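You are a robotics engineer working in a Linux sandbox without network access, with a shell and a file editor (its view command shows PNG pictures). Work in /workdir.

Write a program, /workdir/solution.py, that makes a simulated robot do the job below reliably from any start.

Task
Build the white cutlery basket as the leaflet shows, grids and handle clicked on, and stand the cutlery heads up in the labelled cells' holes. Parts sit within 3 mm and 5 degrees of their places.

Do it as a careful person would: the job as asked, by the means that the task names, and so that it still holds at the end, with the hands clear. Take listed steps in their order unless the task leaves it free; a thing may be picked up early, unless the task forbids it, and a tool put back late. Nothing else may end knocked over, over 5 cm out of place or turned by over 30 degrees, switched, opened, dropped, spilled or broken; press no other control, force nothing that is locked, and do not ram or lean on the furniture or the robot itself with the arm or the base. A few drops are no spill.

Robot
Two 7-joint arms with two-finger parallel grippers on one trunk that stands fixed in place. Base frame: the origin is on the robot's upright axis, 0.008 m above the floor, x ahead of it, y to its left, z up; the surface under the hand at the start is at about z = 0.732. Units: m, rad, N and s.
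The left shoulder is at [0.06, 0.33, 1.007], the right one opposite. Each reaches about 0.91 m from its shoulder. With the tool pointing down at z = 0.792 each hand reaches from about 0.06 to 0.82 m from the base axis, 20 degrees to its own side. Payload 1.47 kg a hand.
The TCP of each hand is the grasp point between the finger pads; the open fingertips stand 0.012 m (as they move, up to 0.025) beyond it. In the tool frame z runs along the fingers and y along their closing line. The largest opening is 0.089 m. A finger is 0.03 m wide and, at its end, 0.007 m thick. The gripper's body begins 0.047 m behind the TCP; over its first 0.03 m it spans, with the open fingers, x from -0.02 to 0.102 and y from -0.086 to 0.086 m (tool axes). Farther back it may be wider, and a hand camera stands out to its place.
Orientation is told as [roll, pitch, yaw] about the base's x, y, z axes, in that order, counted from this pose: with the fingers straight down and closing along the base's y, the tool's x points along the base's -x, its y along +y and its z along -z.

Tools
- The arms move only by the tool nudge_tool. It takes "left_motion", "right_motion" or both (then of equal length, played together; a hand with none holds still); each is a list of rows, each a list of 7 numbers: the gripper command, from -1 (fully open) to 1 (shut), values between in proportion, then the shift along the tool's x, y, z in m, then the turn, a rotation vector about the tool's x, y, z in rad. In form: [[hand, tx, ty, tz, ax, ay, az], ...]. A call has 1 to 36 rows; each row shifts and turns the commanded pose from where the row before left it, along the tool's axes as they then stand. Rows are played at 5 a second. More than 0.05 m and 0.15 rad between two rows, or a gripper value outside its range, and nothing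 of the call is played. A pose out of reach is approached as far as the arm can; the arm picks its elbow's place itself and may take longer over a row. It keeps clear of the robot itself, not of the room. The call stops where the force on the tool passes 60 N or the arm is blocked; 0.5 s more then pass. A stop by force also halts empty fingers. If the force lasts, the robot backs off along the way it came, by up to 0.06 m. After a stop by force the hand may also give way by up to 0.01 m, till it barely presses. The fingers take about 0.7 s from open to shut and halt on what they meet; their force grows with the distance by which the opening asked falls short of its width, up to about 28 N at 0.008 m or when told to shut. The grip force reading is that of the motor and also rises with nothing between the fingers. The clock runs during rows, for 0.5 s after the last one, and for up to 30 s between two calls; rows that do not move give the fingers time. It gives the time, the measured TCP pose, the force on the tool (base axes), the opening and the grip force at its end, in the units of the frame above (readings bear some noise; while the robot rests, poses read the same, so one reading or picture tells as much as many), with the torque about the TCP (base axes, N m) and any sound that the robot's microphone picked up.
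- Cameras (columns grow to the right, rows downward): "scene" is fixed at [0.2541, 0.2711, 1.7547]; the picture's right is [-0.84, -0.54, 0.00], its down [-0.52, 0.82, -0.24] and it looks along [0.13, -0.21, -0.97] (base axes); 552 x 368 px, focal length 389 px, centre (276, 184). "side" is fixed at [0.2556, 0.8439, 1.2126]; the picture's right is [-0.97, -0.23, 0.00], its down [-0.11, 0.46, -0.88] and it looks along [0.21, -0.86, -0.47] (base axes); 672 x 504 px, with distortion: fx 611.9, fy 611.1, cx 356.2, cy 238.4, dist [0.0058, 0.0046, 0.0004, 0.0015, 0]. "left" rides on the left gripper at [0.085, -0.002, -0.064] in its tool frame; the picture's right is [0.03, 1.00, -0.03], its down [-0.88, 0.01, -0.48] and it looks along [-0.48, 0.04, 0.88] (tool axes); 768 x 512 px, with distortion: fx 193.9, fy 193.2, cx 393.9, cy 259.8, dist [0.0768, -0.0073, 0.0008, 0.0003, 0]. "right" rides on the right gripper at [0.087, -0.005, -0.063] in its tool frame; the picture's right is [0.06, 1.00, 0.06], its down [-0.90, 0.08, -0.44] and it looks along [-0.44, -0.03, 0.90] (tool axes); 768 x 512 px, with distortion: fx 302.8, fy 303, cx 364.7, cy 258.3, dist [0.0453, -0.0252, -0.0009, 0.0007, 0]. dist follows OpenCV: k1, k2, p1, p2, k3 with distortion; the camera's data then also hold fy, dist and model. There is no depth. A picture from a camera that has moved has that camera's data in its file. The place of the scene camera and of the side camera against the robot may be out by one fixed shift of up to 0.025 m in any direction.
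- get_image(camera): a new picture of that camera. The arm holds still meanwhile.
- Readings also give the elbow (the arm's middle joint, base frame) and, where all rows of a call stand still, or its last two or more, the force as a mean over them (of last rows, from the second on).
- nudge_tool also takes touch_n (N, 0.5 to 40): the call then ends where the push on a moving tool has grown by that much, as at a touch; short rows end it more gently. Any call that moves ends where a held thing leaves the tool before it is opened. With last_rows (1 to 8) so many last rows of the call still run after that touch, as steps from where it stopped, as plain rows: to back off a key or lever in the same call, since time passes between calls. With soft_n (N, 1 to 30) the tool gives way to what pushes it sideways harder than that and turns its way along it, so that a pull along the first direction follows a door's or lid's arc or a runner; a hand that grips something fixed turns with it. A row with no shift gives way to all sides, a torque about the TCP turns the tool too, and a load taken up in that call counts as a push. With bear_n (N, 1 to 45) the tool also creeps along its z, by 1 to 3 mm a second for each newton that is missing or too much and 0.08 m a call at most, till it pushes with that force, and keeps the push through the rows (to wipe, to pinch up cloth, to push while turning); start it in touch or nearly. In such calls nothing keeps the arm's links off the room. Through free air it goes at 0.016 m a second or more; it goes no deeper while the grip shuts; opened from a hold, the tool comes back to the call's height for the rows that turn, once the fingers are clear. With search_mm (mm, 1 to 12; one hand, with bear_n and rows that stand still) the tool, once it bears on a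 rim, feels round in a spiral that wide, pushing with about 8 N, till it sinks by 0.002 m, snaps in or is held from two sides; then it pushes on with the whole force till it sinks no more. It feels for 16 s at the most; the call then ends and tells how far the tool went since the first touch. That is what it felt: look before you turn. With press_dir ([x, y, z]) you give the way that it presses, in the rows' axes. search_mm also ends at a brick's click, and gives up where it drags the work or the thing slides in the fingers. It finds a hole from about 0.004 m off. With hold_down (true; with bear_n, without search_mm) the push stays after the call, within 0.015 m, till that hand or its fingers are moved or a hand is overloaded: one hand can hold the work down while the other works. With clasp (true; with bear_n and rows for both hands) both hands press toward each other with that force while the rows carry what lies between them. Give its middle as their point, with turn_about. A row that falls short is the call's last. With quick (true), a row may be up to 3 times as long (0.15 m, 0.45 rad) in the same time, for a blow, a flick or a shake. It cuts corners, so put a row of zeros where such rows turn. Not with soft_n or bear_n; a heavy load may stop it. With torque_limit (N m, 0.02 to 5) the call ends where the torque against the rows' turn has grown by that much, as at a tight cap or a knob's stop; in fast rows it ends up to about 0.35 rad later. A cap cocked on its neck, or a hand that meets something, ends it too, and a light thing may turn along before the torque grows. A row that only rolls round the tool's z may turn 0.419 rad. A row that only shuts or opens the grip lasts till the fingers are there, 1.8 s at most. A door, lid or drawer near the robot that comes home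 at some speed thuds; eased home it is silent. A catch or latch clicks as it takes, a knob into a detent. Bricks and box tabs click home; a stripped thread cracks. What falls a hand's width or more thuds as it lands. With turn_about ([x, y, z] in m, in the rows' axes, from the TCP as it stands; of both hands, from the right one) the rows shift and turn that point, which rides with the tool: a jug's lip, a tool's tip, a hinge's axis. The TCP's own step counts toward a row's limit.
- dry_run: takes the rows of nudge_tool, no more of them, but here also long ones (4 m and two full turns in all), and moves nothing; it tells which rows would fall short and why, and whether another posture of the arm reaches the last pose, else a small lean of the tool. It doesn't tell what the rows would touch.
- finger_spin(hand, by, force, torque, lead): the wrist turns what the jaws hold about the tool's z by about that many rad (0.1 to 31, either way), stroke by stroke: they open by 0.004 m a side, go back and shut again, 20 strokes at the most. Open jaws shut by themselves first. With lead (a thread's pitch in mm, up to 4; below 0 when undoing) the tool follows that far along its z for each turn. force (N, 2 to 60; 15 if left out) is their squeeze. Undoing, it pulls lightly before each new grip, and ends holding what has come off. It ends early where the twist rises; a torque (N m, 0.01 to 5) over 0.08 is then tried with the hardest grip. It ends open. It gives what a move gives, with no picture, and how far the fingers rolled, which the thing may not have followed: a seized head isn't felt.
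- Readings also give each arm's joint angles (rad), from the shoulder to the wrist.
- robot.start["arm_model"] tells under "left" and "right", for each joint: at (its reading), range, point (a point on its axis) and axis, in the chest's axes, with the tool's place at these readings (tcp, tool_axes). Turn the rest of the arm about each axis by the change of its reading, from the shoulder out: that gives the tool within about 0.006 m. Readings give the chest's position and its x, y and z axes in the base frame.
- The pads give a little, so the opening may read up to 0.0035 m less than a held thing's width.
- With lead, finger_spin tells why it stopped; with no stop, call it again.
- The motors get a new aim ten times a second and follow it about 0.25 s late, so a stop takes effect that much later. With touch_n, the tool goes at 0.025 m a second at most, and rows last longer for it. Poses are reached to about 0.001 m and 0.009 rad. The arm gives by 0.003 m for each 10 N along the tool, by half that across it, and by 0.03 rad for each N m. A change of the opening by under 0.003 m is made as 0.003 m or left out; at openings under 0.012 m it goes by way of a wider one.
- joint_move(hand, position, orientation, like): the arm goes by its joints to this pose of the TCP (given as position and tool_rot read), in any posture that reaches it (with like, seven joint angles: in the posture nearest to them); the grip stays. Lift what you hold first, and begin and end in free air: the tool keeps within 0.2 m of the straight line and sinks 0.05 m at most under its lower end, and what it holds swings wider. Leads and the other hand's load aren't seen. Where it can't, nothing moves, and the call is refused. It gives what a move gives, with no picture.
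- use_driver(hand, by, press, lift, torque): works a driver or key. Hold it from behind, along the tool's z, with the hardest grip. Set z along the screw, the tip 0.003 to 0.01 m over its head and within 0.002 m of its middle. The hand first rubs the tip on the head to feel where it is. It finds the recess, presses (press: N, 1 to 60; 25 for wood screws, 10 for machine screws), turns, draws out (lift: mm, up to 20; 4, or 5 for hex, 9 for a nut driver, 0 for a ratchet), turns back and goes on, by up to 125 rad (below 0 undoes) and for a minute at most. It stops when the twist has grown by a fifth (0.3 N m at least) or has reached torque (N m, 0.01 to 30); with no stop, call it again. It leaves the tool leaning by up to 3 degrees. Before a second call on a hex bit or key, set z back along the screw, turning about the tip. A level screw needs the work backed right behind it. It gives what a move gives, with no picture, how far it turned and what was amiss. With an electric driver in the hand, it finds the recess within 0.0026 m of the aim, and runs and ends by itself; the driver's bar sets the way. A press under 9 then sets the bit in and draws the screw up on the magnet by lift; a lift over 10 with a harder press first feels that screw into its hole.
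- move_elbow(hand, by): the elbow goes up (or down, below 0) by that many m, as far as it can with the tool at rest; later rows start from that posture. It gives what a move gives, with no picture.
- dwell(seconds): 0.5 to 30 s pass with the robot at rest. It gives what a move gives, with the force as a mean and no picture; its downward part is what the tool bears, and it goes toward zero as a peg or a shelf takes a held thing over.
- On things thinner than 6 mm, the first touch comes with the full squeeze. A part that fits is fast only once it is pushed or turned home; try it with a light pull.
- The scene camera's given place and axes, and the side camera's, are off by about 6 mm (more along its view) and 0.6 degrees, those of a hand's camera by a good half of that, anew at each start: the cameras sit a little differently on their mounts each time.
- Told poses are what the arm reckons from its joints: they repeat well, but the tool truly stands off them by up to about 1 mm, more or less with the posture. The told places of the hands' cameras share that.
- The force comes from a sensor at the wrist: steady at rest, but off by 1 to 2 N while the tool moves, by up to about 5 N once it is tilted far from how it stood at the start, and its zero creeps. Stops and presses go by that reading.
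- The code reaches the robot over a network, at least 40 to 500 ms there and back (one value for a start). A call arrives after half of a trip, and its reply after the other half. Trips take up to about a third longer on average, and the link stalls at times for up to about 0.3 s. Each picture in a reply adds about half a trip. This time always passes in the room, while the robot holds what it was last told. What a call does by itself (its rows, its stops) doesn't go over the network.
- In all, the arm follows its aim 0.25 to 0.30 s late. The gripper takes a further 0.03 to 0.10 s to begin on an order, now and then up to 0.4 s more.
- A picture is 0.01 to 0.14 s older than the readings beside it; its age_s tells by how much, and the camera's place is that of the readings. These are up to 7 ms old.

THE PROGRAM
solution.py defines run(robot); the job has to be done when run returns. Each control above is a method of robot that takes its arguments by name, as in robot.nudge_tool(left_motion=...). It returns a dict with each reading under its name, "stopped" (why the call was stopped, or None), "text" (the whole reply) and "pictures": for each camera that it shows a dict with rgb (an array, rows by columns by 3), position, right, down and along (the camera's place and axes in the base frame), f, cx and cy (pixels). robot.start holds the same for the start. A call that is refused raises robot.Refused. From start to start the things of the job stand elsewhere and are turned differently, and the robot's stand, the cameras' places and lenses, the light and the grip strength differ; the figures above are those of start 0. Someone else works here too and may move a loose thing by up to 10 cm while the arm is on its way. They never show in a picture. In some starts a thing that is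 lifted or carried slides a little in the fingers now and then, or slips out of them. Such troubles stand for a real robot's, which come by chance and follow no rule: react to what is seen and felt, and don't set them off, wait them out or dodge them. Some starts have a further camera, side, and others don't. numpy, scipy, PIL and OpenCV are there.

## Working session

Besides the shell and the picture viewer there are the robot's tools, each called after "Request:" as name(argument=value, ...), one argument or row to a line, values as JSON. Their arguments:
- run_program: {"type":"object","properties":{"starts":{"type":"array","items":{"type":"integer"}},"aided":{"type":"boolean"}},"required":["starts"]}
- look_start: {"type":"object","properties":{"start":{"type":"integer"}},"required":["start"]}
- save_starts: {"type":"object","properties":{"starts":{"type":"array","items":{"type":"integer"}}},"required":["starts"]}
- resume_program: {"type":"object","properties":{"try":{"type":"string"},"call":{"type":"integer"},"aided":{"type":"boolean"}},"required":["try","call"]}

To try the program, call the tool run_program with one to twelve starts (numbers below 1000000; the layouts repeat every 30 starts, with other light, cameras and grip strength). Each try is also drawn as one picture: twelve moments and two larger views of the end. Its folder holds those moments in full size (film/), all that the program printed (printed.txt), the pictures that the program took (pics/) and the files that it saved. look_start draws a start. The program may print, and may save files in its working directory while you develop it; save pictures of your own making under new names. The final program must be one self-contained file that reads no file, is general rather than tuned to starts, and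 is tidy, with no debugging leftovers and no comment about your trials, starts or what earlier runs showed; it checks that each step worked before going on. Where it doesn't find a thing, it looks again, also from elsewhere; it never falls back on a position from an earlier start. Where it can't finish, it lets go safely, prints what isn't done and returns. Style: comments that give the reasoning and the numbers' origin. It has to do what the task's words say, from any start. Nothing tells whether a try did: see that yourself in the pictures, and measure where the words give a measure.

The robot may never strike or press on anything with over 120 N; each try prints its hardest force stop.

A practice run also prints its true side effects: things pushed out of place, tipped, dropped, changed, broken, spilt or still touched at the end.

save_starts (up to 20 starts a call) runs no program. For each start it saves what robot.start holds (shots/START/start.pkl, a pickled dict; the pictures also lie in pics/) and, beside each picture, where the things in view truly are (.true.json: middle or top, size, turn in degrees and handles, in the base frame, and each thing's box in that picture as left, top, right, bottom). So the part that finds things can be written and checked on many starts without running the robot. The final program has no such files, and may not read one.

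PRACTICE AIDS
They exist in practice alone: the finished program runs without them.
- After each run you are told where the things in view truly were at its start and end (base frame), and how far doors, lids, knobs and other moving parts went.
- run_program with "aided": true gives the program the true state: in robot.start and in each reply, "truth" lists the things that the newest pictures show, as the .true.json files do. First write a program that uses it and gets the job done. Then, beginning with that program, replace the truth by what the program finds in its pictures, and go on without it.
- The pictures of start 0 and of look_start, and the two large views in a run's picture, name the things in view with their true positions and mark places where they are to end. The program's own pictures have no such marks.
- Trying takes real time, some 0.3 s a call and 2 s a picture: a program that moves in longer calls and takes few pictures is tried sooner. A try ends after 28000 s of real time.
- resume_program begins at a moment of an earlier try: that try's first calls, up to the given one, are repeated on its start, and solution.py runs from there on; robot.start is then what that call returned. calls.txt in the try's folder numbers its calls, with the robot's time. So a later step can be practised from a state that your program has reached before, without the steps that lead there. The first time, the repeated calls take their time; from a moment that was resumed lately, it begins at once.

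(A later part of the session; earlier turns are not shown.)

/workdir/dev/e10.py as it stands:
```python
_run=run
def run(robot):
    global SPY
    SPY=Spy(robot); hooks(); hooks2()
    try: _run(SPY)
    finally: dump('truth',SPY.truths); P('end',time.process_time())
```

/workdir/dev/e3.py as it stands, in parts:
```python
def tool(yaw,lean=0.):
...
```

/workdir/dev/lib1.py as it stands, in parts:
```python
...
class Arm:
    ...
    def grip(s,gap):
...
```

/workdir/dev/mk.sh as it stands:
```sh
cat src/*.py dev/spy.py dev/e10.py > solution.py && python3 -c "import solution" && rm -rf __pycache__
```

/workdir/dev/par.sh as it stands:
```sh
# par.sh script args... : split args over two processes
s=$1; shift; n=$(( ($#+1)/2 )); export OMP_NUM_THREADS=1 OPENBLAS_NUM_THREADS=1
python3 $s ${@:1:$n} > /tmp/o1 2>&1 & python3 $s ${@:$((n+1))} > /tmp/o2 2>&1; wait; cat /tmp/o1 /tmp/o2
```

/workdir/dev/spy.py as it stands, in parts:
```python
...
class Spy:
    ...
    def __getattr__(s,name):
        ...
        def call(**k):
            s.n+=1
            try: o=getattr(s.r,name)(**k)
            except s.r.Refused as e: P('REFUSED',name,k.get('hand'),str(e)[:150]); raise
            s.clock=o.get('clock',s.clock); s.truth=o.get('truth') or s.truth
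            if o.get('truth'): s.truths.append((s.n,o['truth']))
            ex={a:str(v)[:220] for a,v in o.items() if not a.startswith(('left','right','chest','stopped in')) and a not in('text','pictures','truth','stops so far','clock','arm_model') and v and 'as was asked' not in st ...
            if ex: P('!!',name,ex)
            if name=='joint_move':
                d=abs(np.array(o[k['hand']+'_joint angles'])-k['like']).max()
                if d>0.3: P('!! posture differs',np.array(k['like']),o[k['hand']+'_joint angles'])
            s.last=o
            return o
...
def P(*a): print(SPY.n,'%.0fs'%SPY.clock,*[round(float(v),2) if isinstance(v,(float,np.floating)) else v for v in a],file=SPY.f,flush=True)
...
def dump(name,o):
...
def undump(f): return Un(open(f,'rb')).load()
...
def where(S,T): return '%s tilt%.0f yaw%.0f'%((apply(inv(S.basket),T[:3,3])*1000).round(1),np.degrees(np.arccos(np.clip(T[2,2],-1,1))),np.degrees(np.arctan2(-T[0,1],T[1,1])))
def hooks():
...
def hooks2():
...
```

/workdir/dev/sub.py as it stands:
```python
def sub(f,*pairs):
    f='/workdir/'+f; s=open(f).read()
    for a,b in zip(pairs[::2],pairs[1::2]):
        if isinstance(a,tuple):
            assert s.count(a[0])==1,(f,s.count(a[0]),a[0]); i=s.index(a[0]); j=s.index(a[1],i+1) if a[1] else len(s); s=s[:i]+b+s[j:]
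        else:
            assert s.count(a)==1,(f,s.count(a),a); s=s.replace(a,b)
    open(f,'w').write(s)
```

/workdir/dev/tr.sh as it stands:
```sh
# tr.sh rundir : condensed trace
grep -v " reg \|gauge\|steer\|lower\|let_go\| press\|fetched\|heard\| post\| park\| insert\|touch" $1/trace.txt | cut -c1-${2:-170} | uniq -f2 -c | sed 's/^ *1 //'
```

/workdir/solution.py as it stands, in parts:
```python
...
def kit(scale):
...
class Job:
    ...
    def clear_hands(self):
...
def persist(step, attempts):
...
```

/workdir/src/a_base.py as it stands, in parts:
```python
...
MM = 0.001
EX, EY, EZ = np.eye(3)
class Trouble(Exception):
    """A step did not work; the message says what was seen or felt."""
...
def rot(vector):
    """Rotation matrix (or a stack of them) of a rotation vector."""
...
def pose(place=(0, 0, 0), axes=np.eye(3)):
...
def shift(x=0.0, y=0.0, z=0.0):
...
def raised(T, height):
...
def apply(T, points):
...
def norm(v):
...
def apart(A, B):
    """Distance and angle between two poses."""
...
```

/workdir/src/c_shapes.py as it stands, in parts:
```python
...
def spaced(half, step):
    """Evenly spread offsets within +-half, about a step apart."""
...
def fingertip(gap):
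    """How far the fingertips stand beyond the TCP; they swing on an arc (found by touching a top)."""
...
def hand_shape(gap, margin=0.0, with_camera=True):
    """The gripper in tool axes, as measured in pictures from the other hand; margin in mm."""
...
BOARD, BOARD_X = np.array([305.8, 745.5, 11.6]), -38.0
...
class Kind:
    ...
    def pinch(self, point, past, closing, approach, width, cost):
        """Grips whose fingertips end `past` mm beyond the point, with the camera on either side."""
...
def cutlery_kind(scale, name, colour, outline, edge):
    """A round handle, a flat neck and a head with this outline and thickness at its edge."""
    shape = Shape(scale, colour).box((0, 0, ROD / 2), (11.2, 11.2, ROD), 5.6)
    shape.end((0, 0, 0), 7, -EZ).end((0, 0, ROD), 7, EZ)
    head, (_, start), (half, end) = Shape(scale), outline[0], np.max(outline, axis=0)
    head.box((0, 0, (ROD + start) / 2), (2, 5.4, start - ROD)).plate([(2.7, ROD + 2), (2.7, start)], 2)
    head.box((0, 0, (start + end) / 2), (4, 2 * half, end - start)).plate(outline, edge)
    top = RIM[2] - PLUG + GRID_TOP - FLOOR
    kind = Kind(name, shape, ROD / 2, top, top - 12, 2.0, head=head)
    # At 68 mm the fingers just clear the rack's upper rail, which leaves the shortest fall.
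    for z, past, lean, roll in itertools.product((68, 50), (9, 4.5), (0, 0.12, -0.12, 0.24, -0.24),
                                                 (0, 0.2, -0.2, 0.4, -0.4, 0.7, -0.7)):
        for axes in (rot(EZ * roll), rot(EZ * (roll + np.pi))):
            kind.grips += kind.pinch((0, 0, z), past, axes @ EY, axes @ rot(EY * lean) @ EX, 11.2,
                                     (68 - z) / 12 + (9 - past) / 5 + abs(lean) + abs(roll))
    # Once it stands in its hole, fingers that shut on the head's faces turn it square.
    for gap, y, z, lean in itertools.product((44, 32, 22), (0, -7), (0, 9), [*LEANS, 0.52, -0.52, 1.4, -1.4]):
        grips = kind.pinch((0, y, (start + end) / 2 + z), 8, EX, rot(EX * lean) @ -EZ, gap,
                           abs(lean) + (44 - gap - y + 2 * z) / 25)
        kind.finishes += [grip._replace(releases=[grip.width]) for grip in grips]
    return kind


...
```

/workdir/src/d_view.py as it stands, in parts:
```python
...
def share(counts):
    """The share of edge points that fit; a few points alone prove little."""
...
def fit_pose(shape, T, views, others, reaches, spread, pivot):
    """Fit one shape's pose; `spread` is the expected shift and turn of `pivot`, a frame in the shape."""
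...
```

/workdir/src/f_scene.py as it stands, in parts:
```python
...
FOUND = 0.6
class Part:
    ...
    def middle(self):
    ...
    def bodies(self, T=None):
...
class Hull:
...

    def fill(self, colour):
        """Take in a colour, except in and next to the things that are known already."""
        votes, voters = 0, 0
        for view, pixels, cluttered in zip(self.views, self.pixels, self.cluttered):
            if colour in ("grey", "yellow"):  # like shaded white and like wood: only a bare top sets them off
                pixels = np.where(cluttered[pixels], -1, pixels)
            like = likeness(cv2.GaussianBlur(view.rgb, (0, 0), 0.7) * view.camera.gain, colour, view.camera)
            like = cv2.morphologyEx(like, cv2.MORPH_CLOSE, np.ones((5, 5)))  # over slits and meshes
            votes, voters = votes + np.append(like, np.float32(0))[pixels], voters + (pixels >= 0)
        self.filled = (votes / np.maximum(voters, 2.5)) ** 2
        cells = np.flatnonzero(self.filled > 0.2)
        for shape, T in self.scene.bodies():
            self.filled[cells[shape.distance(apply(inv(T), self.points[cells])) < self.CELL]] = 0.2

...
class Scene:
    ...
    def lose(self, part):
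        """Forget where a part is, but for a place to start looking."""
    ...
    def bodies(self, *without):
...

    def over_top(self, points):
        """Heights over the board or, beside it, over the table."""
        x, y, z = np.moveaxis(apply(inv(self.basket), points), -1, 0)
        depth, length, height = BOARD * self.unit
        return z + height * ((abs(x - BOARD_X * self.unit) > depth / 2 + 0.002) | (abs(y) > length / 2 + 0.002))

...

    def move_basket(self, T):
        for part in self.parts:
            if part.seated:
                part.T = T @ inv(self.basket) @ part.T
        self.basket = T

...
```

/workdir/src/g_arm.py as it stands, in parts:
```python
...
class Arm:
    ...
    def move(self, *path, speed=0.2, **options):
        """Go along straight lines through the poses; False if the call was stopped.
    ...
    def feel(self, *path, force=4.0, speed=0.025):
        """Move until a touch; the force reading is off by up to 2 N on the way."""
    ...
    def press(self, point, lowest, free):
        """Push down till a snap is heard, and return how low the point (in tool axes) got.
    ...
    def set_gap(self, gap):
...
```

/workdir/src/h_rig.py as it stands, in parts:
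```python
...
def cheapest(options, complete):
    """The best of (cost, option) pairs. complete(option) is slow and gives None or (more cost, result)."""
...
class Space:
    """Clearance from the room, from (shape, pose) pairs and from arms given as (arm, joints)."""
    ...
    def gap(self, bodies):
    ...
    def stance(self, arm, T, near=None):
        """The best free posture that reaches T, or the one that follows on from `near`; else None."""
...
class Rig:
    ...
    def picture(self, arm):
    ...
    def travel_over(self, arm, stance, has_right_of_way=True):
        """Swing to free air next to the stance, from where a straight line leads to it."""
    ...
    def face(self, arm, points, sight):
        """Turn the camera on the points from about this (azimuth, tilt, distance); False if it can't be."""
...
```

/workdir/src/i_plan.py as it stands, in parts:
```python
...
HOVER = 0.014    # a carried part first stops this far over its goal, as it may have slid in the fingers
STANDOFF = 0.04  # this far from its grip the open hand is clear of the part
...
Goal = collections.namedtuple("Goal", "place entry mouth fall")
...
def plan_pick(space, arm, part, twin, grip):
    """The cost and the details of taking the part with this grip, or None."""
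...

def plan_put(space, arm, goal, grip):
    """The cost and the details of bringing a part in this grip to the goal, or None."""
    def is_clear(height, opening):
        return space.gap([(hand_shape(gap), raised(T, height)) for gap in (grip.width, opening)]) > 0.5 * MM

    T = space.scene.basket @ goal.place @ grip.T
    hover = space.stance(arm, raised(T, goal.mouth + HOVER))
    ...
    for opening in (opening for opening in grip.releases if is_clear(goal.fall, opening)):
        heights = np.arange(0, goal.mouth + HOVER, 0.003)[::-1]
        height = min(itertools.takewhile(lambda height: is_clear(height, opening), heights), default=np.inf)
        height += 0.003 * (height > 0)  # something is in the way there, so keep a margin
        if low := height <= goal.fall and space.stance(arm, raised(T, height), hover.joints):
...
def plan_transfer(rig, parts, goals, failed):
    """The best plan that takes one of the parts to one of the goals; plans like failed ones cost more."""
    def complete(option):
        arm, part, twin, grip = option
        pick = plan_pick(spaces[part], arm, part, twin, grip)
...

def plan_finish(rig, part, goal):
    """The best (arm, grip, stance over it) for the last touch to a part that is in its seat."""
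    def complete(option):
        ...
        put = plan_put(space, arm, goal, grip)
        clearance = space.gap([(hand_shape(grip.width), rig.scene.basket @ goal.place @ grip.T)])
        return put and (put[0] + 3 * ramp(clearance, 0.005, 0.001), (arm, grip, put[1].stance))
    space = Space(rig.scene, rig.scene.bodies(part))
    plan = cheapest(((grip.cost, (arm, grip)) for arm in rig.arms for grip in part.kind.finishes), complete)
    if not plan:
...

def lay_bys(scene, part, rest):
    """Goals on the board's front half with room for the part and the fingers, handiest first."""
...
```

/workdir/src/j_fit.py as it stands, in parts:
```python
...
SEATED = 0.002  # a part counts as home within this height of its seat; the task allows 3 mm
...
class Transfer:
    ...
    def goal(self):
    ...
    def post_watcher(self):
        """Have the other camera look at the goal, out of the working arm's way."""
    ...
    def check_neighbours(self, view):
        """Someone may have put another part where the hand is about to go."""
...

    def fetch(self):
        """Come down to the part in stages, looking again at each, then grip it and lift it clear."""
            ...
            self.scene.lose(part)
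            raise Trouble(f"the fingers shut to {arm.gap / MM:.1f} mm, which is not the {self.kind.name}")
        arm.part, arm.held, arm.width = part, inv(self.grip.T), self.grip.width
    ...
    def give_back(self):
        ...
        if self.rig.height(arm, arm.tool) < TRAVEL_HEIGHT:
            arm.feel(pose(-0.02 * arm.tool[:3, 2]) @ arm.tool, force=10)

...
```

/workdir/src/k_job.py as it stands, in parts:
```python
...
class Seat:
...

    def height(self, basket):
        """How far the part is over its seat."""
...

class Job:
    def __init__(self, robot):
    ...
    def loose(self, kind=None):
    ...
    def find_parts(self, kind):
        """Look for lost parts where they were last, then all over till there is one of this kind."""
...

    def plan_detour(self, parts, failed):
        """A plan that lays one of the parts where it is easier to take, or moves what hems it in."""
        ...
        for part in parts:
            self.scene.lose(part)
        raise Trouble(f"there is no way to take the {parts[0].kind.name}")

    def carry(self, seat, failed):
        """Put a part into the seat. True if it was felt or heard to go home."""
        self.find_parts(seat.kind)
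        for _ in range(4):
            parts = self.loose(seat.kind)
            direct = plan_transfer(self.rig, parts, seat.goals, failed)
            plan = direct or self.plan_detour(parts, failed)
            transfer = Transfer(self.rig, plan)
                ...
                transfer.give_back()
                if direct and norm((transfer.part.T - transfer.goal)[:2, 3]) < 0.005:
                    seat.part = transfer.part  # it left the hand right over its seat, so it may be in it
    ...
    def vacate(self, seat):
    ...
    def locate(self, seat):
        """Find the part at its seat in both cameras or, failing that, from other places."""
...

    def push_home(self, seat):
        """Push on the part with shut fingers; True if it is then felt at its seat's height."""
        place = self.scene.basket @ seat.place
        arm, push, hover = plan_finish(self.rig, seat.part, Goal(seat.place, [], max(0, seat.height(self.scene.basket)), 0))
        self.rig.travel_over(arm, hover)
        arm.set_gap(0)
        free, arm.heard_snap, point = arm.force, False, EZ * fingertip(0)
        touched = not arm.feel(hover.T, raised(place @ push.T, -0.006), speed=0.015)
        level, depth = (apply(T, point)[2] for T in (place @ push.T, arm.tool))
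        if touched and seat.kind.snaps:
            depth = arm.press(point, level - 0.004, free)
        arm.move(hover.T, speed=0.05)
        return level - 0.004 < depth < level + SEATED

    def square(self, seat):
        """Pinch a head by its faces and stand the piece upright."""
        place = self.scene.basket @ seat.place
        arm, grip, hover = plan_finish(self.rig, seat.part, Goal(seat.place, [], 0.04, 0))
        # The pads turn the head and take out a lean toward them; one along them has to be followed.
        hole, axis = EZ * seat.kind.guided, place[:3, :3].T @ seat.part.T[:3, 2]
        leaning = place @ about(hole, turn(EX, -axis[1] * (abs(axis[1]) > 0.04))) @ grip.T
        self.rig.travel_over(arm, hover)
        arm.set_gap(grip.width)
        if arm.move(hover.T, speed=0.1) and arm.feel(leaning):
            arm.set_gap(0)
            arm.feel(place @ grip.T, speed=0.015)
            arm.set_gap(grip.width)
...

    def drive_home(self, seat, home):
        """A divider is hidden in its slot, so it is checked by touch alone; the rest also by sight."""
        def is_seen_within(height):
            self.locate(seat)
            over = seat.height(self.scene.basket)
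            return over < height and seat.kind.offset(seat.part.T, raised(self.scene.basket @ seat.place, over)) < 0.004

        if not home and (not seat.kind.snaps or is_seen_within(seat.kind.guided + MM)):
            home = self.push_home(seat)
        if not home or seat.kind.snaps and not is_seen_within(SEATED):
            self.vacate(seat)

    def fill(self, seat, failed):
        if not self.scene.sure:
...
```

```bash
cd /workdir && cat > /tmp/p.py <<'E'
from sub import sub
sub('src/f_scene.py',
('    def over_top(','    def move_basket'),
'''    def over_top(self, points, border=0.002):
        """Heights over the board (taken wider by the border) or, beside it, over the table."""
        x, y, z = np.moveaxis(apply(inv(self.basket), points), -1, 0)
        depth, length, height = BOARD * self.unit
        return z + height * ((abs(x - BOARD_X * self.unit) > depth / 2 + border) | (abs(y) > length / 2 + border))

    def settled(self, kind, T):
        """Heights are what the cameras tell worst, and nothing lies deeper than the top."""
        return raised(T, max(0, -self.over_top(apply(T, kind.shape.skin), border=-0.005).min()))

''')
sub('src/j_fit.py',
('    def fetch(','        arm.set_gap(0)\n        if abs(arm.gap'),
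'''    def check_part(self, views):
        """Refine the part's pose by the pictures so far; if it has stirred, by the last one alone."""
        for own, reaches, spread, enough in ((views, (4, 2, 1.5), 0.0005, 0.4), (views[-1:], (8, 4, 2, 1.5), 0.003, FOUND)):
            T, counts = fit_pose(self.kind.shape, self.part.T, own, self.scene.bodies(self.part), reaches,
                                 [spread] * 3 + [20 * spread] * 3, pose(self.kind.middle))
            if counts[-1, 1] < 15 or share(counts[-1]) > enough:
                self.part.T, views[:] = self.scene.settled(self.kind, T), own
                return
        raise Trouble(f"the {self.kind.name} is no longer where it was")

    def fetch(self):
        """Come down to the part in stages, looking again at each, then grip it and lift it clear."""
        arm, part, pick, views = self.arm, self.part, self.pick, []
        self.rig.travel_over(arm, pick.stance)
        self.post_watcher()
        arm.set_gap(pick.opening)
        for standoff in (STANDOFF, 0, 0):
            views.append(self.rig.picture(arm))
            self.check_part(views)
            T = pose(standoff * pick.way) @ part.T @ pick.twin @ self.grip.T
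            if apart(T, arm.aim)[0] > 0.01:
                self.check_neighbours(views[-1])
            if apart(T, arm.aim)[0] > 0.6 * MM and not arm.feel(T) and apart(T, arm.tool)[0] > 2 * MM:
                raise Trouble(f"the hand met something on its way to the {self.kind.name}")
''',
'''            self.scene.lose(part)
            raise Trouble(f"the fingers shut''','''            raise Trouble(f"the fingers shut''',
'arm.feel(pose(-0.02 * arm.tool[:3, 2]) @ arm.tool, force=10)','arm.feel(arm.tool @ shift(z=-STANDOFF), force=10)')
sub('src/k_job.py',
('    def height(self, basket):','class Job'),
'''    def misfit(self, part, basket):
        """How far the part is over this seat, and how far off the way into it."""
        over = part.middle[2] - apply(basket @ self.place, self.kind.middle)[2]
        return over, norm((part.middle - apply(basket @ self.place, self.kind.middle))[:2])

    def holds(self, part, basket):
        over, aside = self.misfit(part, basket)
        return abs(over) < self.kind.guided and aside < 0.006


''',
'''        self.find_parts(seat.kind)
        for _ in range(4):''','''        self.find_parts(seat.kind)
        seat.part = next((part for part in self.loose(seat.kind) if seat.holds(part, self.scene.basket)), None)
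        if seat.part:  # pulling it out again could lift the basket
            return False
        for _ in range(4):''',
'''                if direct and norm((transfer.part.T - transfer.goal)[:2, 3]) < 0.005:''',
'''                if direct and seat.misfit(transfer.part, self.scene.basket)[1] < 0.006:''',
('    def push_home(','    def square('),
'''    def push_home(self, seat):
        """Push on the part with shut fingers; True if it clicks or is felt at its seat's height."""
        place, (over, _) = self.scene.basket @ seat.place, seat.misfit(seat.part, self.scene.basket)
        arm, push, hover = plan_finish(self.rig, seat.part, Goal(seat.place, [], max(0, over), 0))
        self.rig.travel_over(arm, hover)
        arm.set_gap(0)
        free, arm.heard_snap, point = arm.force, False, EZ * fingertip(0)
        touched = not arm.feel(hover.T, raised(place @ push.T, -0.006), speed=0.015)
        level, depth = (apply(T, point)[2] for T in (place @ push.T, arm.tool))
        if touched and seat.kind.snaps:
            depth = arm.press(point, level - 0.004, free)
        arm.move(hover.T, speed=0.05)
        return arm.heard_snap or abs(depth - level) < 0.0035

''',
'''(abs(axis[1]) > 0.04)''','''(abs(axis[1]) > 0.06)''',
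'''            arm.set_gap(grip.width)
        arm.move(hover.T, speed=0.05)
''','''            arm.set_gap(grip.width)
        arm.move(hover.T, speed=0.05)
        self.rig.face(arm, apply(place, [hole]), (0, 0.9, 0.2))  # from above, its camera sees the head edge-on
''',
('    def drive_home(','    def fill('),
'''    def drive_home(self, seat, home):
        """A divider is hidden in its slot, so it is checked by touch alone; the rest also by sight."""
        def is_seen_within(height):
            self.locate(seat)
            over, aside = seat.misfit(seat.part, self.scene.basket)
            return over < height and aside < 0.004

        if not home and (not seat.kind.snaps or is_seen_within(seat.kind.guided + MM)):
            home = self.push_home(seat)
        if not home or seat.kind.snaps and not is_seen_within(SEATED):
            self.vacate(seat)

''')
E
PYTHONPATH=dev python3 /tmp/p.py; bash dev/mk.sh; bash dev/tr.sh runs/024_start9 150 | grep "locate\|PLAN" | cut -c1-130 | head -30
```

```text
63 91s PLAN divider left cost 0.21 at [-40.  180.8   0.1] tilt1 yaw-169 open 10.14 to [ 0.  43.8  3.8] tilt0 yaw-169 h 0.0 cpu 1.6
87 160s PLAN divider left cost 0.42 at [-50.6 203.1   0.1] tilt0 yaw26 open 32.14 to [  0.  -43.8   3.8] tilt0 yaw11 h 0.0 cpu 0.1
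115 205s PLAN grid left cost 0.0 at [ -4.4 370.4  -0.7] tilt0 yaw62 open 81.41 to [ 0.  87.5 77.7] tilt0 yaw11 h 0.0 cpu 0.11
153 272s locate grid [ 0.2  0.3 -0.6] [ 0.1  0.5 -0.1] 91:155/94:109 ('true', 0, 0) cpu 0.19
153 272s PLAN grid left cost 0.63 at [-174.9   41.8   -0.8] tilt0 yaw-163 open 81.41 to [ 0.   0.  77.7] tilt0 yaw-169 h 0.0 cpu 0
190 338s locate grid [ 0.1 -0.3 -0.5] [-0.8 -0.2  0. ] 94:154/95:126 ('true', 0, 0) cpu 0.22
190 338s PLAN grid left cost 0.94 at [-155.9  385.8   -0.2] tilt17 yaw-103 open 81.41 to [  0.  -87.5  77.7] tilt0 yaw11 h 0.0 cpu
229 414s locate grid [ 0.3 -0.2 -0.7] [-0.8 -0.3  0.1] 94:154/87:115 ('true', 0, 0) cpu 0.26
229 414s PLAN handle left cost 0.84 at [ 60.7 297.9  -0.5] tilt0 yaw-30 open 39.8 to [33.9 -0.  47.4] tilt0 yaw-169 h 0.0 cpu 0.32
269 485s locate handle [-0.2  0.   1.1] [-0.  -0.  -0.2] 83:83/92:100 ('true', 0, 0) cpu 0.39
269 485s PLAN fork right cost 0.0 at [-148.7 -286.3   17. ] tilt90 yaw-169 open 27.59 to [  0.  108.8   3.8] tilt0 yaw-169 h 42.0 
298 535s locate fork [ 0.3  0.6 -1.1] [-0.1  0.2  8.6] 85:52/84:66 ('true', 0, 4) cpu 1.04
309 558s locate fork [ 0.5  0.6 -1.1] [-0.1 -0.1  1.6] 83:50/86:66 ('true', 0, 0) cpu 1.02
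309 558s PLAN fork right cost 0.2 at [-147.4 -173.4   17. ] tilt90 yaw-169 open 27.59 to [-0.  66.1  3.8] tilt0 yaw-169 h 42.0 cpu
338 613s locate fork [ 0.3  0.9 -1.2] [-0.1  0.3 -7.6] 84:39/89:66 ('true', 0, -9) cpu 0.94
348 632s locate fork [ 0.7  1.3 -1.1] [-0.2 -0.2  3.4] 78:32/86:66 ('true', 0, 0) cpu 0.98
348 632s PLAN spoon right cost 0.2 at [-149.  -324.    16.3] tilt89 yaw-168 open 27.59 to [ 0.  21.3  3.8] tilt0 yaw-169 h 42.0 cp
379 690s locate spoon [-0.2  1.1 -1. ] [ 0.1 -0.7 -3.8] 81:40/86:72 ('true', 0, -2) cpu 1.13
389 709s locate spoon [-1.4  1.  -1.2] [-0.  -0.2 -4.8] 78:43/84:72 ('true', 0, 0) cpu 1.11
389 709s PLAN spoon right cost 0.9 at [-149.2 -210.7   16.9] tilt90 yaw-168 open 21.59 to [ -0.  -21.3   3.8] tilt0 yaw-169 h 42.0
427 785s locate spoon [-0.4  0.8  0.1] [ -0.6  -1.1 -41.5] 82:46/68:49 ('true', 0, -40) cpu 1.07
437 803s locate spoon [-0.4 -0.4  1.1] [ 3.4 -0.1  2.2] 52:34/76:39 ('true', 3, 0) cpu 1.04
437 803s PLAN teaspoon right cost 0.2 at [-149.4 -248.3   17.8] tilt90 yaw-169 open 39.59 to [  0.  -66.1   3.8] tilt0 yaw-169 h 4
465 857s locate teaspoon [ 0.1 -0.4 -1.3] [ -0.8  -9.3 -41.4] 75:26/69:47 ('true', 8, -41) cpu 1.03
467 857s locate teaspoon [ 0.2 -0.3 -1.2] [ -0.7  -9.4 -41.7] 73:26/72:47 ('true', 8, -41) cpu 1.04
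469 857s locate teaspoon [ 0.1 -0.5 -1.3] [ -0.9  -9.3 -41.3] 71:26/72:47 ('true', 8, -41) cpu 1.1
471 857s locate teaspoon [ 0.2 -0.4 -1.2] [ -0.8  -9.4 -41.5] 75:26/72:47 ('true', 8, -41) cpu 1.08
471 857s PLAN teaspoon right cost 0.0 at [-155.  -361.    16.5] tilt90 yaw-169 open 39.59 to [   0.  -108.8    3.8] tilt0 yaw-169 
520 948s locate teaspoon [ 0.1  0.5 -0.1] [-0.9 -1.  -0.8] 76:33/64:37 ('true', 0, 1) cpu 1.21
522 948s locate teaspoon [ 0.2  0.5 -0.1] [-0.9 -1.  -1. ] 74:33/64:37 ('true', 0, 1) cpu 1.23
```

```bash
cd /workdir && cat > /tmp/p.py <<'E'
from sub import sub
sub('src/c_shapes.py',
'''    # At 68 mm the fingers just clear the rack's upper rail, which leaves the shortest fall.
''','''    # At 68 mm the fingers just clear the rack's upper rail. Over the rail they only get a shallow
    # hold, but one that lets the piece down to within 7 mm of the floor.
    for side in (-1, 1):
        kind.grips += kind.pinch((0, 0, 99), 2.4, EY, side * EX, 11.2, 4)
''')
sub('src/i_plan.py',
'''np.arange(0, goal.mouth + HOVER, 0.003)[::-1]''','''np.arange(0, goal.mouth + HOVER, 0.002)[::-1]''',
'height += 0.003 * (height > 0)','height += MM * (height > 0)',
('def plan_finish','    def complete(option):\n        arm, grip'),
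'''def plan_finish(rig, part, place, mouth):
    """The best (arm, grip, stance over it) for the last touch to a part in its place, or None."""
''',
'plan_put(space, arm, goal, grip)\n        clearance','plan_put(space, arm, Goal(place, [], mouth, 0), grip)\n        clearance',
'rig.scene.basket @ goal.place @ grip.T)])','rig.scene.basket @ place @ grip.T)])',
('    plan = cheapest(((grip.cost, (arm','def lay_bys'),
'''    return cheapest(((grip.cost, (arm, grip)) for arm in rig.arms for grip in part.kind.finishes), complete)


''')
sub('src/k_job.py',
'''    def plan_detour(''','''    def plan_direct(self, seat, parts, failed):
        """Cutlery that no hand could square afterwards is let go as low as can be."""
        short = seat.kind.head and not plan_finish(self.rig, parts[0], seat.place, 0.04)
        return (short and plan_transfer(self.rig, parts, [goal._replace(fall=0.012) for goal in seat.goals], failed)
                or plan_transfer(self.rig, parts, seat.goals, failed))

    def plan_detour(''',
'direct = plan_transfer(self.rig, parts, seat.goals, failed)','direct = self.plan_direct(seat, parts, failed)',
'''    def push_home(self, seat):''','''    def come_over(self, seat, mouth):
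        """Bring a hand near the part in its seat; returns what plan_finish does."""
        plan = plan_finish(self.rig, seat.part, seat.place, mouth)
        if not plan:
            raise Trouble(f"no hand can get at the {seat.kind.name} in its place")
        arm, grip, hover = plan
        self.rig.travel_over(arm, hover)
        arm.set_gap(grip.width)
        return plan

    def push_home(self, seat):''',
'''        arm, push, hover = plan_finish(self.rig, seat.part, Goal(seat.place, [], max(0, over), 0))
        self.rig.travel_over(arm, hover)
        arm.set_gap(0)
''','''        arm, push, hover = self.come_over(seat, max(0, over))
''',
'''arm, grip, hover = plan_finish(self.rig, seat.part, Goal(seat.place, [], 0.04, 0))''','arm, grip, hover = self.come_over(seat, 0.04)',
'''        self.rig.travel_over(arm, hover)
        arm.set_gap(grip.width)
        if arm.move''','''        if arm.move''')
E
PYTHONPATH=dev python3 /tmp/p.py; cat dev/e11.py | head -20; ls runs/024_start9/st/*job*|tail -3
```

```text
def run(robot):
    global SPY
    SPY=Spy(robot); hooks()
    S,V,t=undump('/workdir/runs/019_start9/st/232_reg.pkl'); a=t.arm
    a._note(SPY.dwell(seconds=0.5)); a.aim=a.tool; point=a.held[:3,3]; start=apply(a.tool,point); T0=a.tool
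    def st(): return 'F%s at%s lag%s r%s'%(a.force,((apply(a.tool,point)-start)*1000).round(1),((a.aim-a.tool)[:3,3]*1000).round(),np.degrees(rotvec(a.tool@inv(T0))).round(1))
    def steps(top):
        for i in range(20):
            here,push=apply(a.tool,point),a.force
            if push[2]>top: break
            s=st()
            if not a.move(pose((start-here+0.15*MM*push)*[1,1,0]-3*MM*EZ)@a.aim,speed=0.015): P('last',s); break
        P('steps',st())
    steps(50)
    for top,n in ((20,2),(10,15)):
        steps(top)
        d=a.aim[:3,:3].T@unit((a.aim-a.tool)[:3,3])
        for f in (35,45):
            a.move(*[a.aim]*n,bear_n=f,press_dir=d.tolist()); P('bear',f,st(),SPY.last.get('left_mean force'))
        P(SPY.last['text'][-500:].replace('\n','; '))
runs/024_start9/st/389_job.pkl
runs/024_start9/st/437_job.pkl
runs/024_start9/st/471_job.pkl
```

```bash
cd /workdir && sed -i "s/except s.r.Refused as e: P(/except s.r.Refused as e: s.n-=1; P(/" dev/spy.py && cat > dev/e13.py <<'E'
def run(robot):
    global SPY
    SPY=Spy(robot); hooks(); hooks2(); j=undump(JOB); SPY.n=int(os.path.basename(JOB)[:3])
    for a,b in zip(j.scene.kinds,kit(j.scene.unit/MM)): a.__dict__=b.__dict__
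    try:
        for seat in [s for s in j.seats if not (s.part and s.part.seated)][:COUNT]: persist(functools.partial(j.fill,seat,[]),8)
    except Trouble as e: print('STOP',e)
    finally: dump('truth',SPY.truths); P('end')
    j.clear_hands()
E
cat > dev/rs.sh <<'E'
# rs.sh run call count : build a solution that resumes a job
(cat src/*.py dev/spy.py dev/e13.py; echo "JOB='$(ls /workdir/runs/$1*/st/$2_job.pkl)'; COUNT=${3:-12}") > solution.py; tail -1 solution.py
E
bash dev/rs.sh 024_start9 437; bash dev/par.sh dev/t29.py 9 25
```

```text
JOB='/workdir/runs/024_start9/st/437_job.pkl'; COUNT=12
9 0.74 dL0.2 dL0.4 gL0.0 gL0.6 gL0.9 hL0.8 fR0.0h39 fR0.0h39 sR0.0h39 sR0.0h39 tR0.0h41 <no hand can get at the teaspoon in its place> tR0.0h39 <no hand can get at the teaspoon in its place> [49] 70s
25 0.71 dL0.2 dL0.2 gL0.0 gL0.3 hL3.0 (lay) gL0.9 hL3.0h5 fR0.1h39 fR0.0h39 sR0.0h39 sR0.0h39 tR0.1h39 tR0.0h41 [55] 46s
```

Request:
resume_program(
  try="024_start9",
  call=435,
  aided=true,
)

```text
start 9: the program crashed; ended at 803 s after 0 calls; force stops 0; side effects: none; picture: runs/027_start9/film.png
truly, at the start (base frame, m): grey divider middle [0.648, 0.264, 0.794], turned -64.0 degrees; grey divider middle [0.663, 0.242, 0.794], turned -79.0 degrees; blue fork middle [0.718, -0.106, 0.772], turned -79.0 degrees; blue fork middle [0.74, -0.217, 0.772], turned -79.0 degrees; red spoon middle [0.745, -0.254, 0.772], turned -79.0 degrees; red spoon middle [0.724, -0.144, 0.772], turned -79.0 degrees; yellow teaspoon middle [0.716, -0.184, 0.772], turned -79.0 degrees; yellow teaspoon middle [0.73, -0.296, 0.772], turned -79.0 degrees; teal grid middle [0.509, 0.426, 0.762], turned 167.0 degrees; teal grid middle [0.557, 0.081, 0.763], turned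 107.0 degrees; teal grid middle [0.662, 0.437, 0.763], turned 152.0 degrees; teal handle middle [0.74, 0.378, 0.805], turned -120.0 degrees
truly, at the end (base frame, m): grey divider middle [0.745, 0.031, 0.798], turned -78.0 degrees; grey divider middle [0.729, 0.117, 0.798], turned -79.0 degrees; blue fork middle [0.724, 0.14, 0.853], turned -79.0 degrees; blue fork middle [0.716, 0.181, 0.853], turned -79.0 degrees; red spoon middle [0.732, 0.094, 0.851], turned -79.0 degrees; red spoon middle [0.739, 0.053, 0.851], turned -79.0 degrees; yellow teaspoon middle [0.716, -0.184, 0.772], turned -79.0 degrees; yellow teaspoon middle [0.73, -0.296, 0.772], turned -79.0 degrees; teal grid middle [0.754, -0.012, 0.841], turned -79.0 degrees; teal grid middle [0.737, 0.074, 0.841], turned 101.0 degrees; teal grid middle [0.72, 0.16, 0.841], turned 101.0 degrees; teal handle middle [0.77, 0.08, 0.854], turned 101.0 degrees; white cutlery basket middle [0.744, 0.075, 0.796], turned -79.0 degrees; cutlery basket board middle [0.698, 0.066, 0.759], turned -79.0 degrees; basket leaflet middle [1.028, 0.118, 0.875], turned -77.0 degrees
Traceback (most recent call last):
  File "solution.py", line 2113, in run
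    for seat in [s for s in j.seats if not (s.part and s.part.seated)][:COUNT]: persist(functools.partial(j.fill,seat,[]),8)
                                                                                ~~~~~~~^^^^^^^^^^^^^^^^^^^^^^^^^^^^^^^^^^^^^
  File "solution.py", line 2009, in persist
    return step()
  File "solution.py", line 2064, in g
    t=time.process_time(); r=f(*a,**k)
                             ~^^^^^^^^
  File "solution.py", line 1988, in fill
    home = not seat.part and self.carry(seat, failed)
                             ~~~~~~~~~~^^^^^^^^^^^^^^
  File "solution.py", line 1879, in carry
    direct = self.plan_direct(seat, parts, failed)
  File "solution.py", line 1854, in plan_direct
    short = seat.kind.head and not plan_finish(self.rig, parts[0], seat.place, 0.04)
                                   ~~~~~~~~~~~^^^^^^^^^^^^^^^^^^^^^^^^^^^^^^^^^^^^^^
  File "solution.py", line 2065, in g
    if after: after(r,time.process_time()-t,*a,**k)
              ~~~~~^^^^^^^^^^^^^^^^^^^^^^^^^^^^^^^^
  File "solution.py", line 2107, in <lambda>
    wrapm(None,'plan_finish',after=lambda r,t,*a:P(' finish',r[0].name,r[1].cost,r[1].width*1000,'cpu',t))
                                                             ~^^^
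TypeError: 'NoneType' object is not subscriptable
```

```bash
cd /workdir && grep -v " reg " runs/027_start9/trace.txt | cut -c1-200 | uniq -f2 | head -50
```

```text
437 0s end
```

```bash
cd /workdir && sed -i "s/P(' finish',r\[0\].name,r\[1\].cost,r\[1\].width\*1000,'cpu',t)/P(' finish',*((r[0].name,r[1].cost,r[1].width*1000) if r else ['none']),'cpu',t)/" dev/spy.py && cat > /tmp/t.py <<'E'
exec(open('dev/c2.py').read())
j=undump('runs/024_start9/st/437_job.pkl'); rig,S=j.rig,j.scene; seat=j.seats[10]; arm=rig.right
for a,b in zip(S.kinds,kit(S.unit/MM)): a.__dict__=b.__dict__
for part in j.loose(seat.kind):
  space=Space(S,S.bodies(part)); print(where(S,part.T),part.T[2,:3])
  for g in [g for g in part.kind.grips if g.cost==4]:
    T=part.T@g.T
    if T[2,2]>0.15: continue
    pk=plan_pick(space,arm,part,np.eye(4),g); pu=[plan_put(space,arm,goal,g) for goal in seat.goals]
    print(1000*space.gap([(hand_shape(g.width),T)]),bool(space.stance(arm,T)),pk and round(pk[0],2),[p and (round(p[0],2),p[1].height) for p in pu])
E
python3 /tmp/t.py
```

```text
[-156.2 -361.1   17.4] tilt90 yaw-169 [ 1.   -0.01  0.  ]
0.6632377277403303 True 3.31 [None, (np.float64(0.89), np.float64(0.007))]
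0.6632377277403303 True 4.17 [None, (np.float64(0.23), np.float64(0.009000000000000001))]
[-149.4 -248.3   17.8] tilt90 yaw-169 [ 0.99 -0.12  0.  ]
-0.5637939816617519 True None [None, (np.float64(0.89), np.float64(0.007))]
-0.5637939816617519 True None [None, (np.float64(0.23), np.float64(0.009000000000000001))]
```

```bash
cd /workdir && cat > /tmp/p.py <<'E'
from sub import sub
sub('src/c_shapes.py',
('    for side in (-1, 1):\n        kind.grips += kind.pinch((0, 0, 99)','    # Once it stands'),
'''    deep = itertools.product((68, 50), (9, 4.5), (0, 0.12, -0.12, 0.24, -0.24), (0, 0.2, -0.2, 0.4, -0.4, 0.7, -0.7))
    shallow = itertools.product([99], (2.4, 1.8), [0], spaced(0.2, 0.08))
    for z, past, lean, roll in (*deep, *shallow):
        for axes in (rot(EZ * roll), rot(EZ * (roll + np.pi))):
            kind.grips += kind.pinch((0, 0, z), past, axes @ EY, axes @ rot(EY * lean) @ EX, 11.2,
                                     abs(68 - z) / 12 + (9 - past) / 5 + abs(lean) + abs(roll))
''')
E
PYTHONPATH=dev python3 /tmp/p.py; bash dev/rs.sh 024_start9 437
```

```text
JOB='/workdir/runs/024_start9/st/437_job.pkl'; COUNT=12
```

Request:
resume_program(
  try="024_start9",
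  call=435,
  aided=true,
)

```text
start 9: the program ran to its end; ended at 986 s after 88 calls; force stops 0; side effects: none; picture: runs/028_start9/film.png
truly, at the start (base frame, m): grey divider middle [0.648, 0.264, 0.794], turned -64.0 degrees; grey divider middle [0.663, 0.242, 0.794], turned -79.0 degrees; blue fork middle [0.718, -0.106, 0.772], turned -79.0 degrees; blue fork middle [0.74, -0.217, 0.772], turned -79.0 degrees; red spoon middle [0.745, -0.254, 0.772], turned -79.0 degrees; red spoon middle [0.724, -0.144, 0.772], turned -79.0 degrees; yellow teaspoon middle [0.716, -0.184, 0.772], turned -79.0 degrees; yellow teaspoon middle [0.73, -0.296, 0.772], turned -79.0 degrees; teal grid middle [0.509, 0.426, 0.762], turned 167.0 degrees; teal grid middle [0.557, 0.081, 0.763], turned 107.0 degrees; teal grid middle [0.662, 0.437, 0.763], turned 152.0 degrees; teal handle middle [0.74, 0.378, 0.805], turned -120.0 degrees
truly, at the end (base frame, m): grey divider middle [0.729, 0.117, 0.798], turned -79.0 degrees; blue fork middle [0.724, 0.14, 0.853], turned -79.0 degrees; blue fork middle [0.716, 0.181, 0.853], turned -79.0 degrees; red spoon middle [0.732, 0.094, 0.851], turned -79.0 degrees; red spoon middle [0.74, 0.054, 0.851], turned -79.0 degrees; yellow teaspoon middle [0.748, 0.009, 0.836], turned -86.0 degrees; yellow teaspoon middle [0.756, -0.031, 0.836], turned -79.0 degrees; teal grid middle [0.754, -0.012, 0.841], turned -79.0 degrees; teal grid middle [0.737, 0.074, 0.841], turned 101.0 degrees; teal grid middle [0.72, 0.16, 0.841], turned 101.0 degrees; teal handle middle [0.77, 0.08, 0.854], turned 101.0 degrees
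Not done: a teaspoon still looks 7 degrees askew.
```

```bash
cd /workdir && grep -v " reg \|finish\|no hand" runs/028_start9/trace.txt | cut -c1-200 | uniq -f2 | head -50
```

```text
437 0s PLAN teaspoon right cost 3.98 at [-149.4 -248.3   17.8] tilt90 yaw-169 open 17.59 to [  0.  -66.1   3.8] tilt0 yaw-169 h 7.0 cpu 16.86
446 837s  post True [ 120. -191.  309.] cpu 0.33
454 852s fetched gap 11.7/11.6 y 78:57 [-0.1 -0.2 -0.1]; y 88:60 ; y 77:61 [ 0.3 -0.1 -0.5]; y 90:70 ; y 68:45 [ 0.1  0.1 -0.5];
462 863s gauge [ -1.41   0.59 104.47] r[ 0.3 -0.1 -0. ] F[-0.2  0.   0.4] gap11.2 slid [-0.7  0.4  2.2] [-0.  -0.1 -0.3] 86:35/38:9 1 cpu 0.28
463 865s  steer [-0.2  -0.45 95.64] r[-0.1  0.1 -0. ] F[-0.2  0.   0.2] gap11.2 
465 874s  lower [-0.07 -0.08  8.55] r[-0.1  0.1  0.1] F[-0.1  0.1  0.3] gap11.2 True
466 875s  lower [0.02 0.03 7.23] r[-0.   0.1 -0. ] F[-0.2  0.   0.3] gap11.2 True
469 881s  let_go [0.02 0.03 7.23] r[-0.   0.1 -0. ] F[-0.1  0.1  0.3] gap29.1 
469 881s  insert [0.02 0.03 7.23] r[-0.   0.1 -0. ] F[-0.1  0.1  0.3] gap29.1 False
471 881s locate teaspoon [-0.9  0.4 -0.9] [ 0.5 -2.1 -6.8] 72:26/82:49 ('true', 1, -7) cpu 1.13
473 881s locate teaspoon [-1.3  0.4 -1.1] [ 0.6 -1.5 -6.5] 72:27/80:49 ('true', 1, -7) cpu 1.21
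475 881s locate teaspoon [-0.8  0.3 -0.9] [ 0.5 -2.2 -6.9] 72:26/80:49 ('true', 1, -7) cpu 1.12
477 881s locate teaspoon [-1.3  0.5 -1. ] [ 0.6 -1.5 -6.6] 72:27/82:49 ('true', 1, -7) cpu 1.1
477 881s PLAN teaspoon right cost 4.02 at [-155.6 -361.    16.6] tilt90 yaw-169 open 17.59 to [  -0.  -108.8    3.8] tilt0 yaw-169 h 9.0 cpu 6.87
484 915s  post True [  96. -153.  270.] cpu 0.25
493 932s fetched gap 11.2/11.6 y 91:54 [-0.1  1.2  0. ]; y 93:92 [-0.6 -0.3  0.3]; y 95:95 [ 0.1 -0.2  0.3];
494 934s REFUSED joint_move right it found no way there; nothing moved
503 947s gauge [ -5.76   0.11 105.94] r[-0.3  1.6 -0.2] F[-0.2 -0.1  0.5] gap11.2 slid [ 0.7 -0.3  2.8] [ 0.  -1.6  0.3] 89:48/89:82 1 cpu 0.24
504 949s  steer [-0.76  0.22 95.49] r[ 0.2  0.2 -0.1] F[-0.1 -0.2  0.6] gap11.2 
506 949s gauge [-0.66  0.5  95.72] r[ 0.3  0.2 -0.1] F[-0.1 -0.2  0.6] gap11.2 slid [ 0.5 -0.4  2.7] [ 0.  -1.5  0.2] 89:44/89:82 1 cpu 0.27
507 951s  steer [-0.68  0.31 95.94] r[ 0.2  0.2 -0.1] F[-0.2 -0.1  0.8] gap11.2 
509 961s  lower [-0.22 -0.28  8.97] r[-0.1 -0.2 -0.1] F[-0.1 -0.2  0.5] gap11.2 True
510 962s  lower [-0.22 -0.27  8.87] r[-0.1 -0.2 -0.1] F[ 0.  -0.2  0.7] gap11.2 True
513 968s  let_go [-0.22 -0.27  8.87] r[-0.1 -0.2 -0.1] F[ 0.  -0.1  0.7] gap29.1 
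513 968s  insert [-0.22 -0.27  8.87] r[-0.1 -0.2 -0.1] F[ 0.  -0.1  0.7] gap29.1 False
515 968s locate teaspoon [-0.4  0.8 -0.5] [-1.2 -1.9 -0.5] 74:33/87:36 ('true', 0, 0) cpu 1.13
517 968s locate teaspoon [-0.4  0.9 -0.3] [-1.2 -1.9 -0.7] 72:33/87:36 ('true', 0, 0) cpu 1.13
517 968s end
517 968s  park left
519 977s  park right
```

```bash
cd /workdir && bash dev/mk.sh
```

```text
(no output)
```

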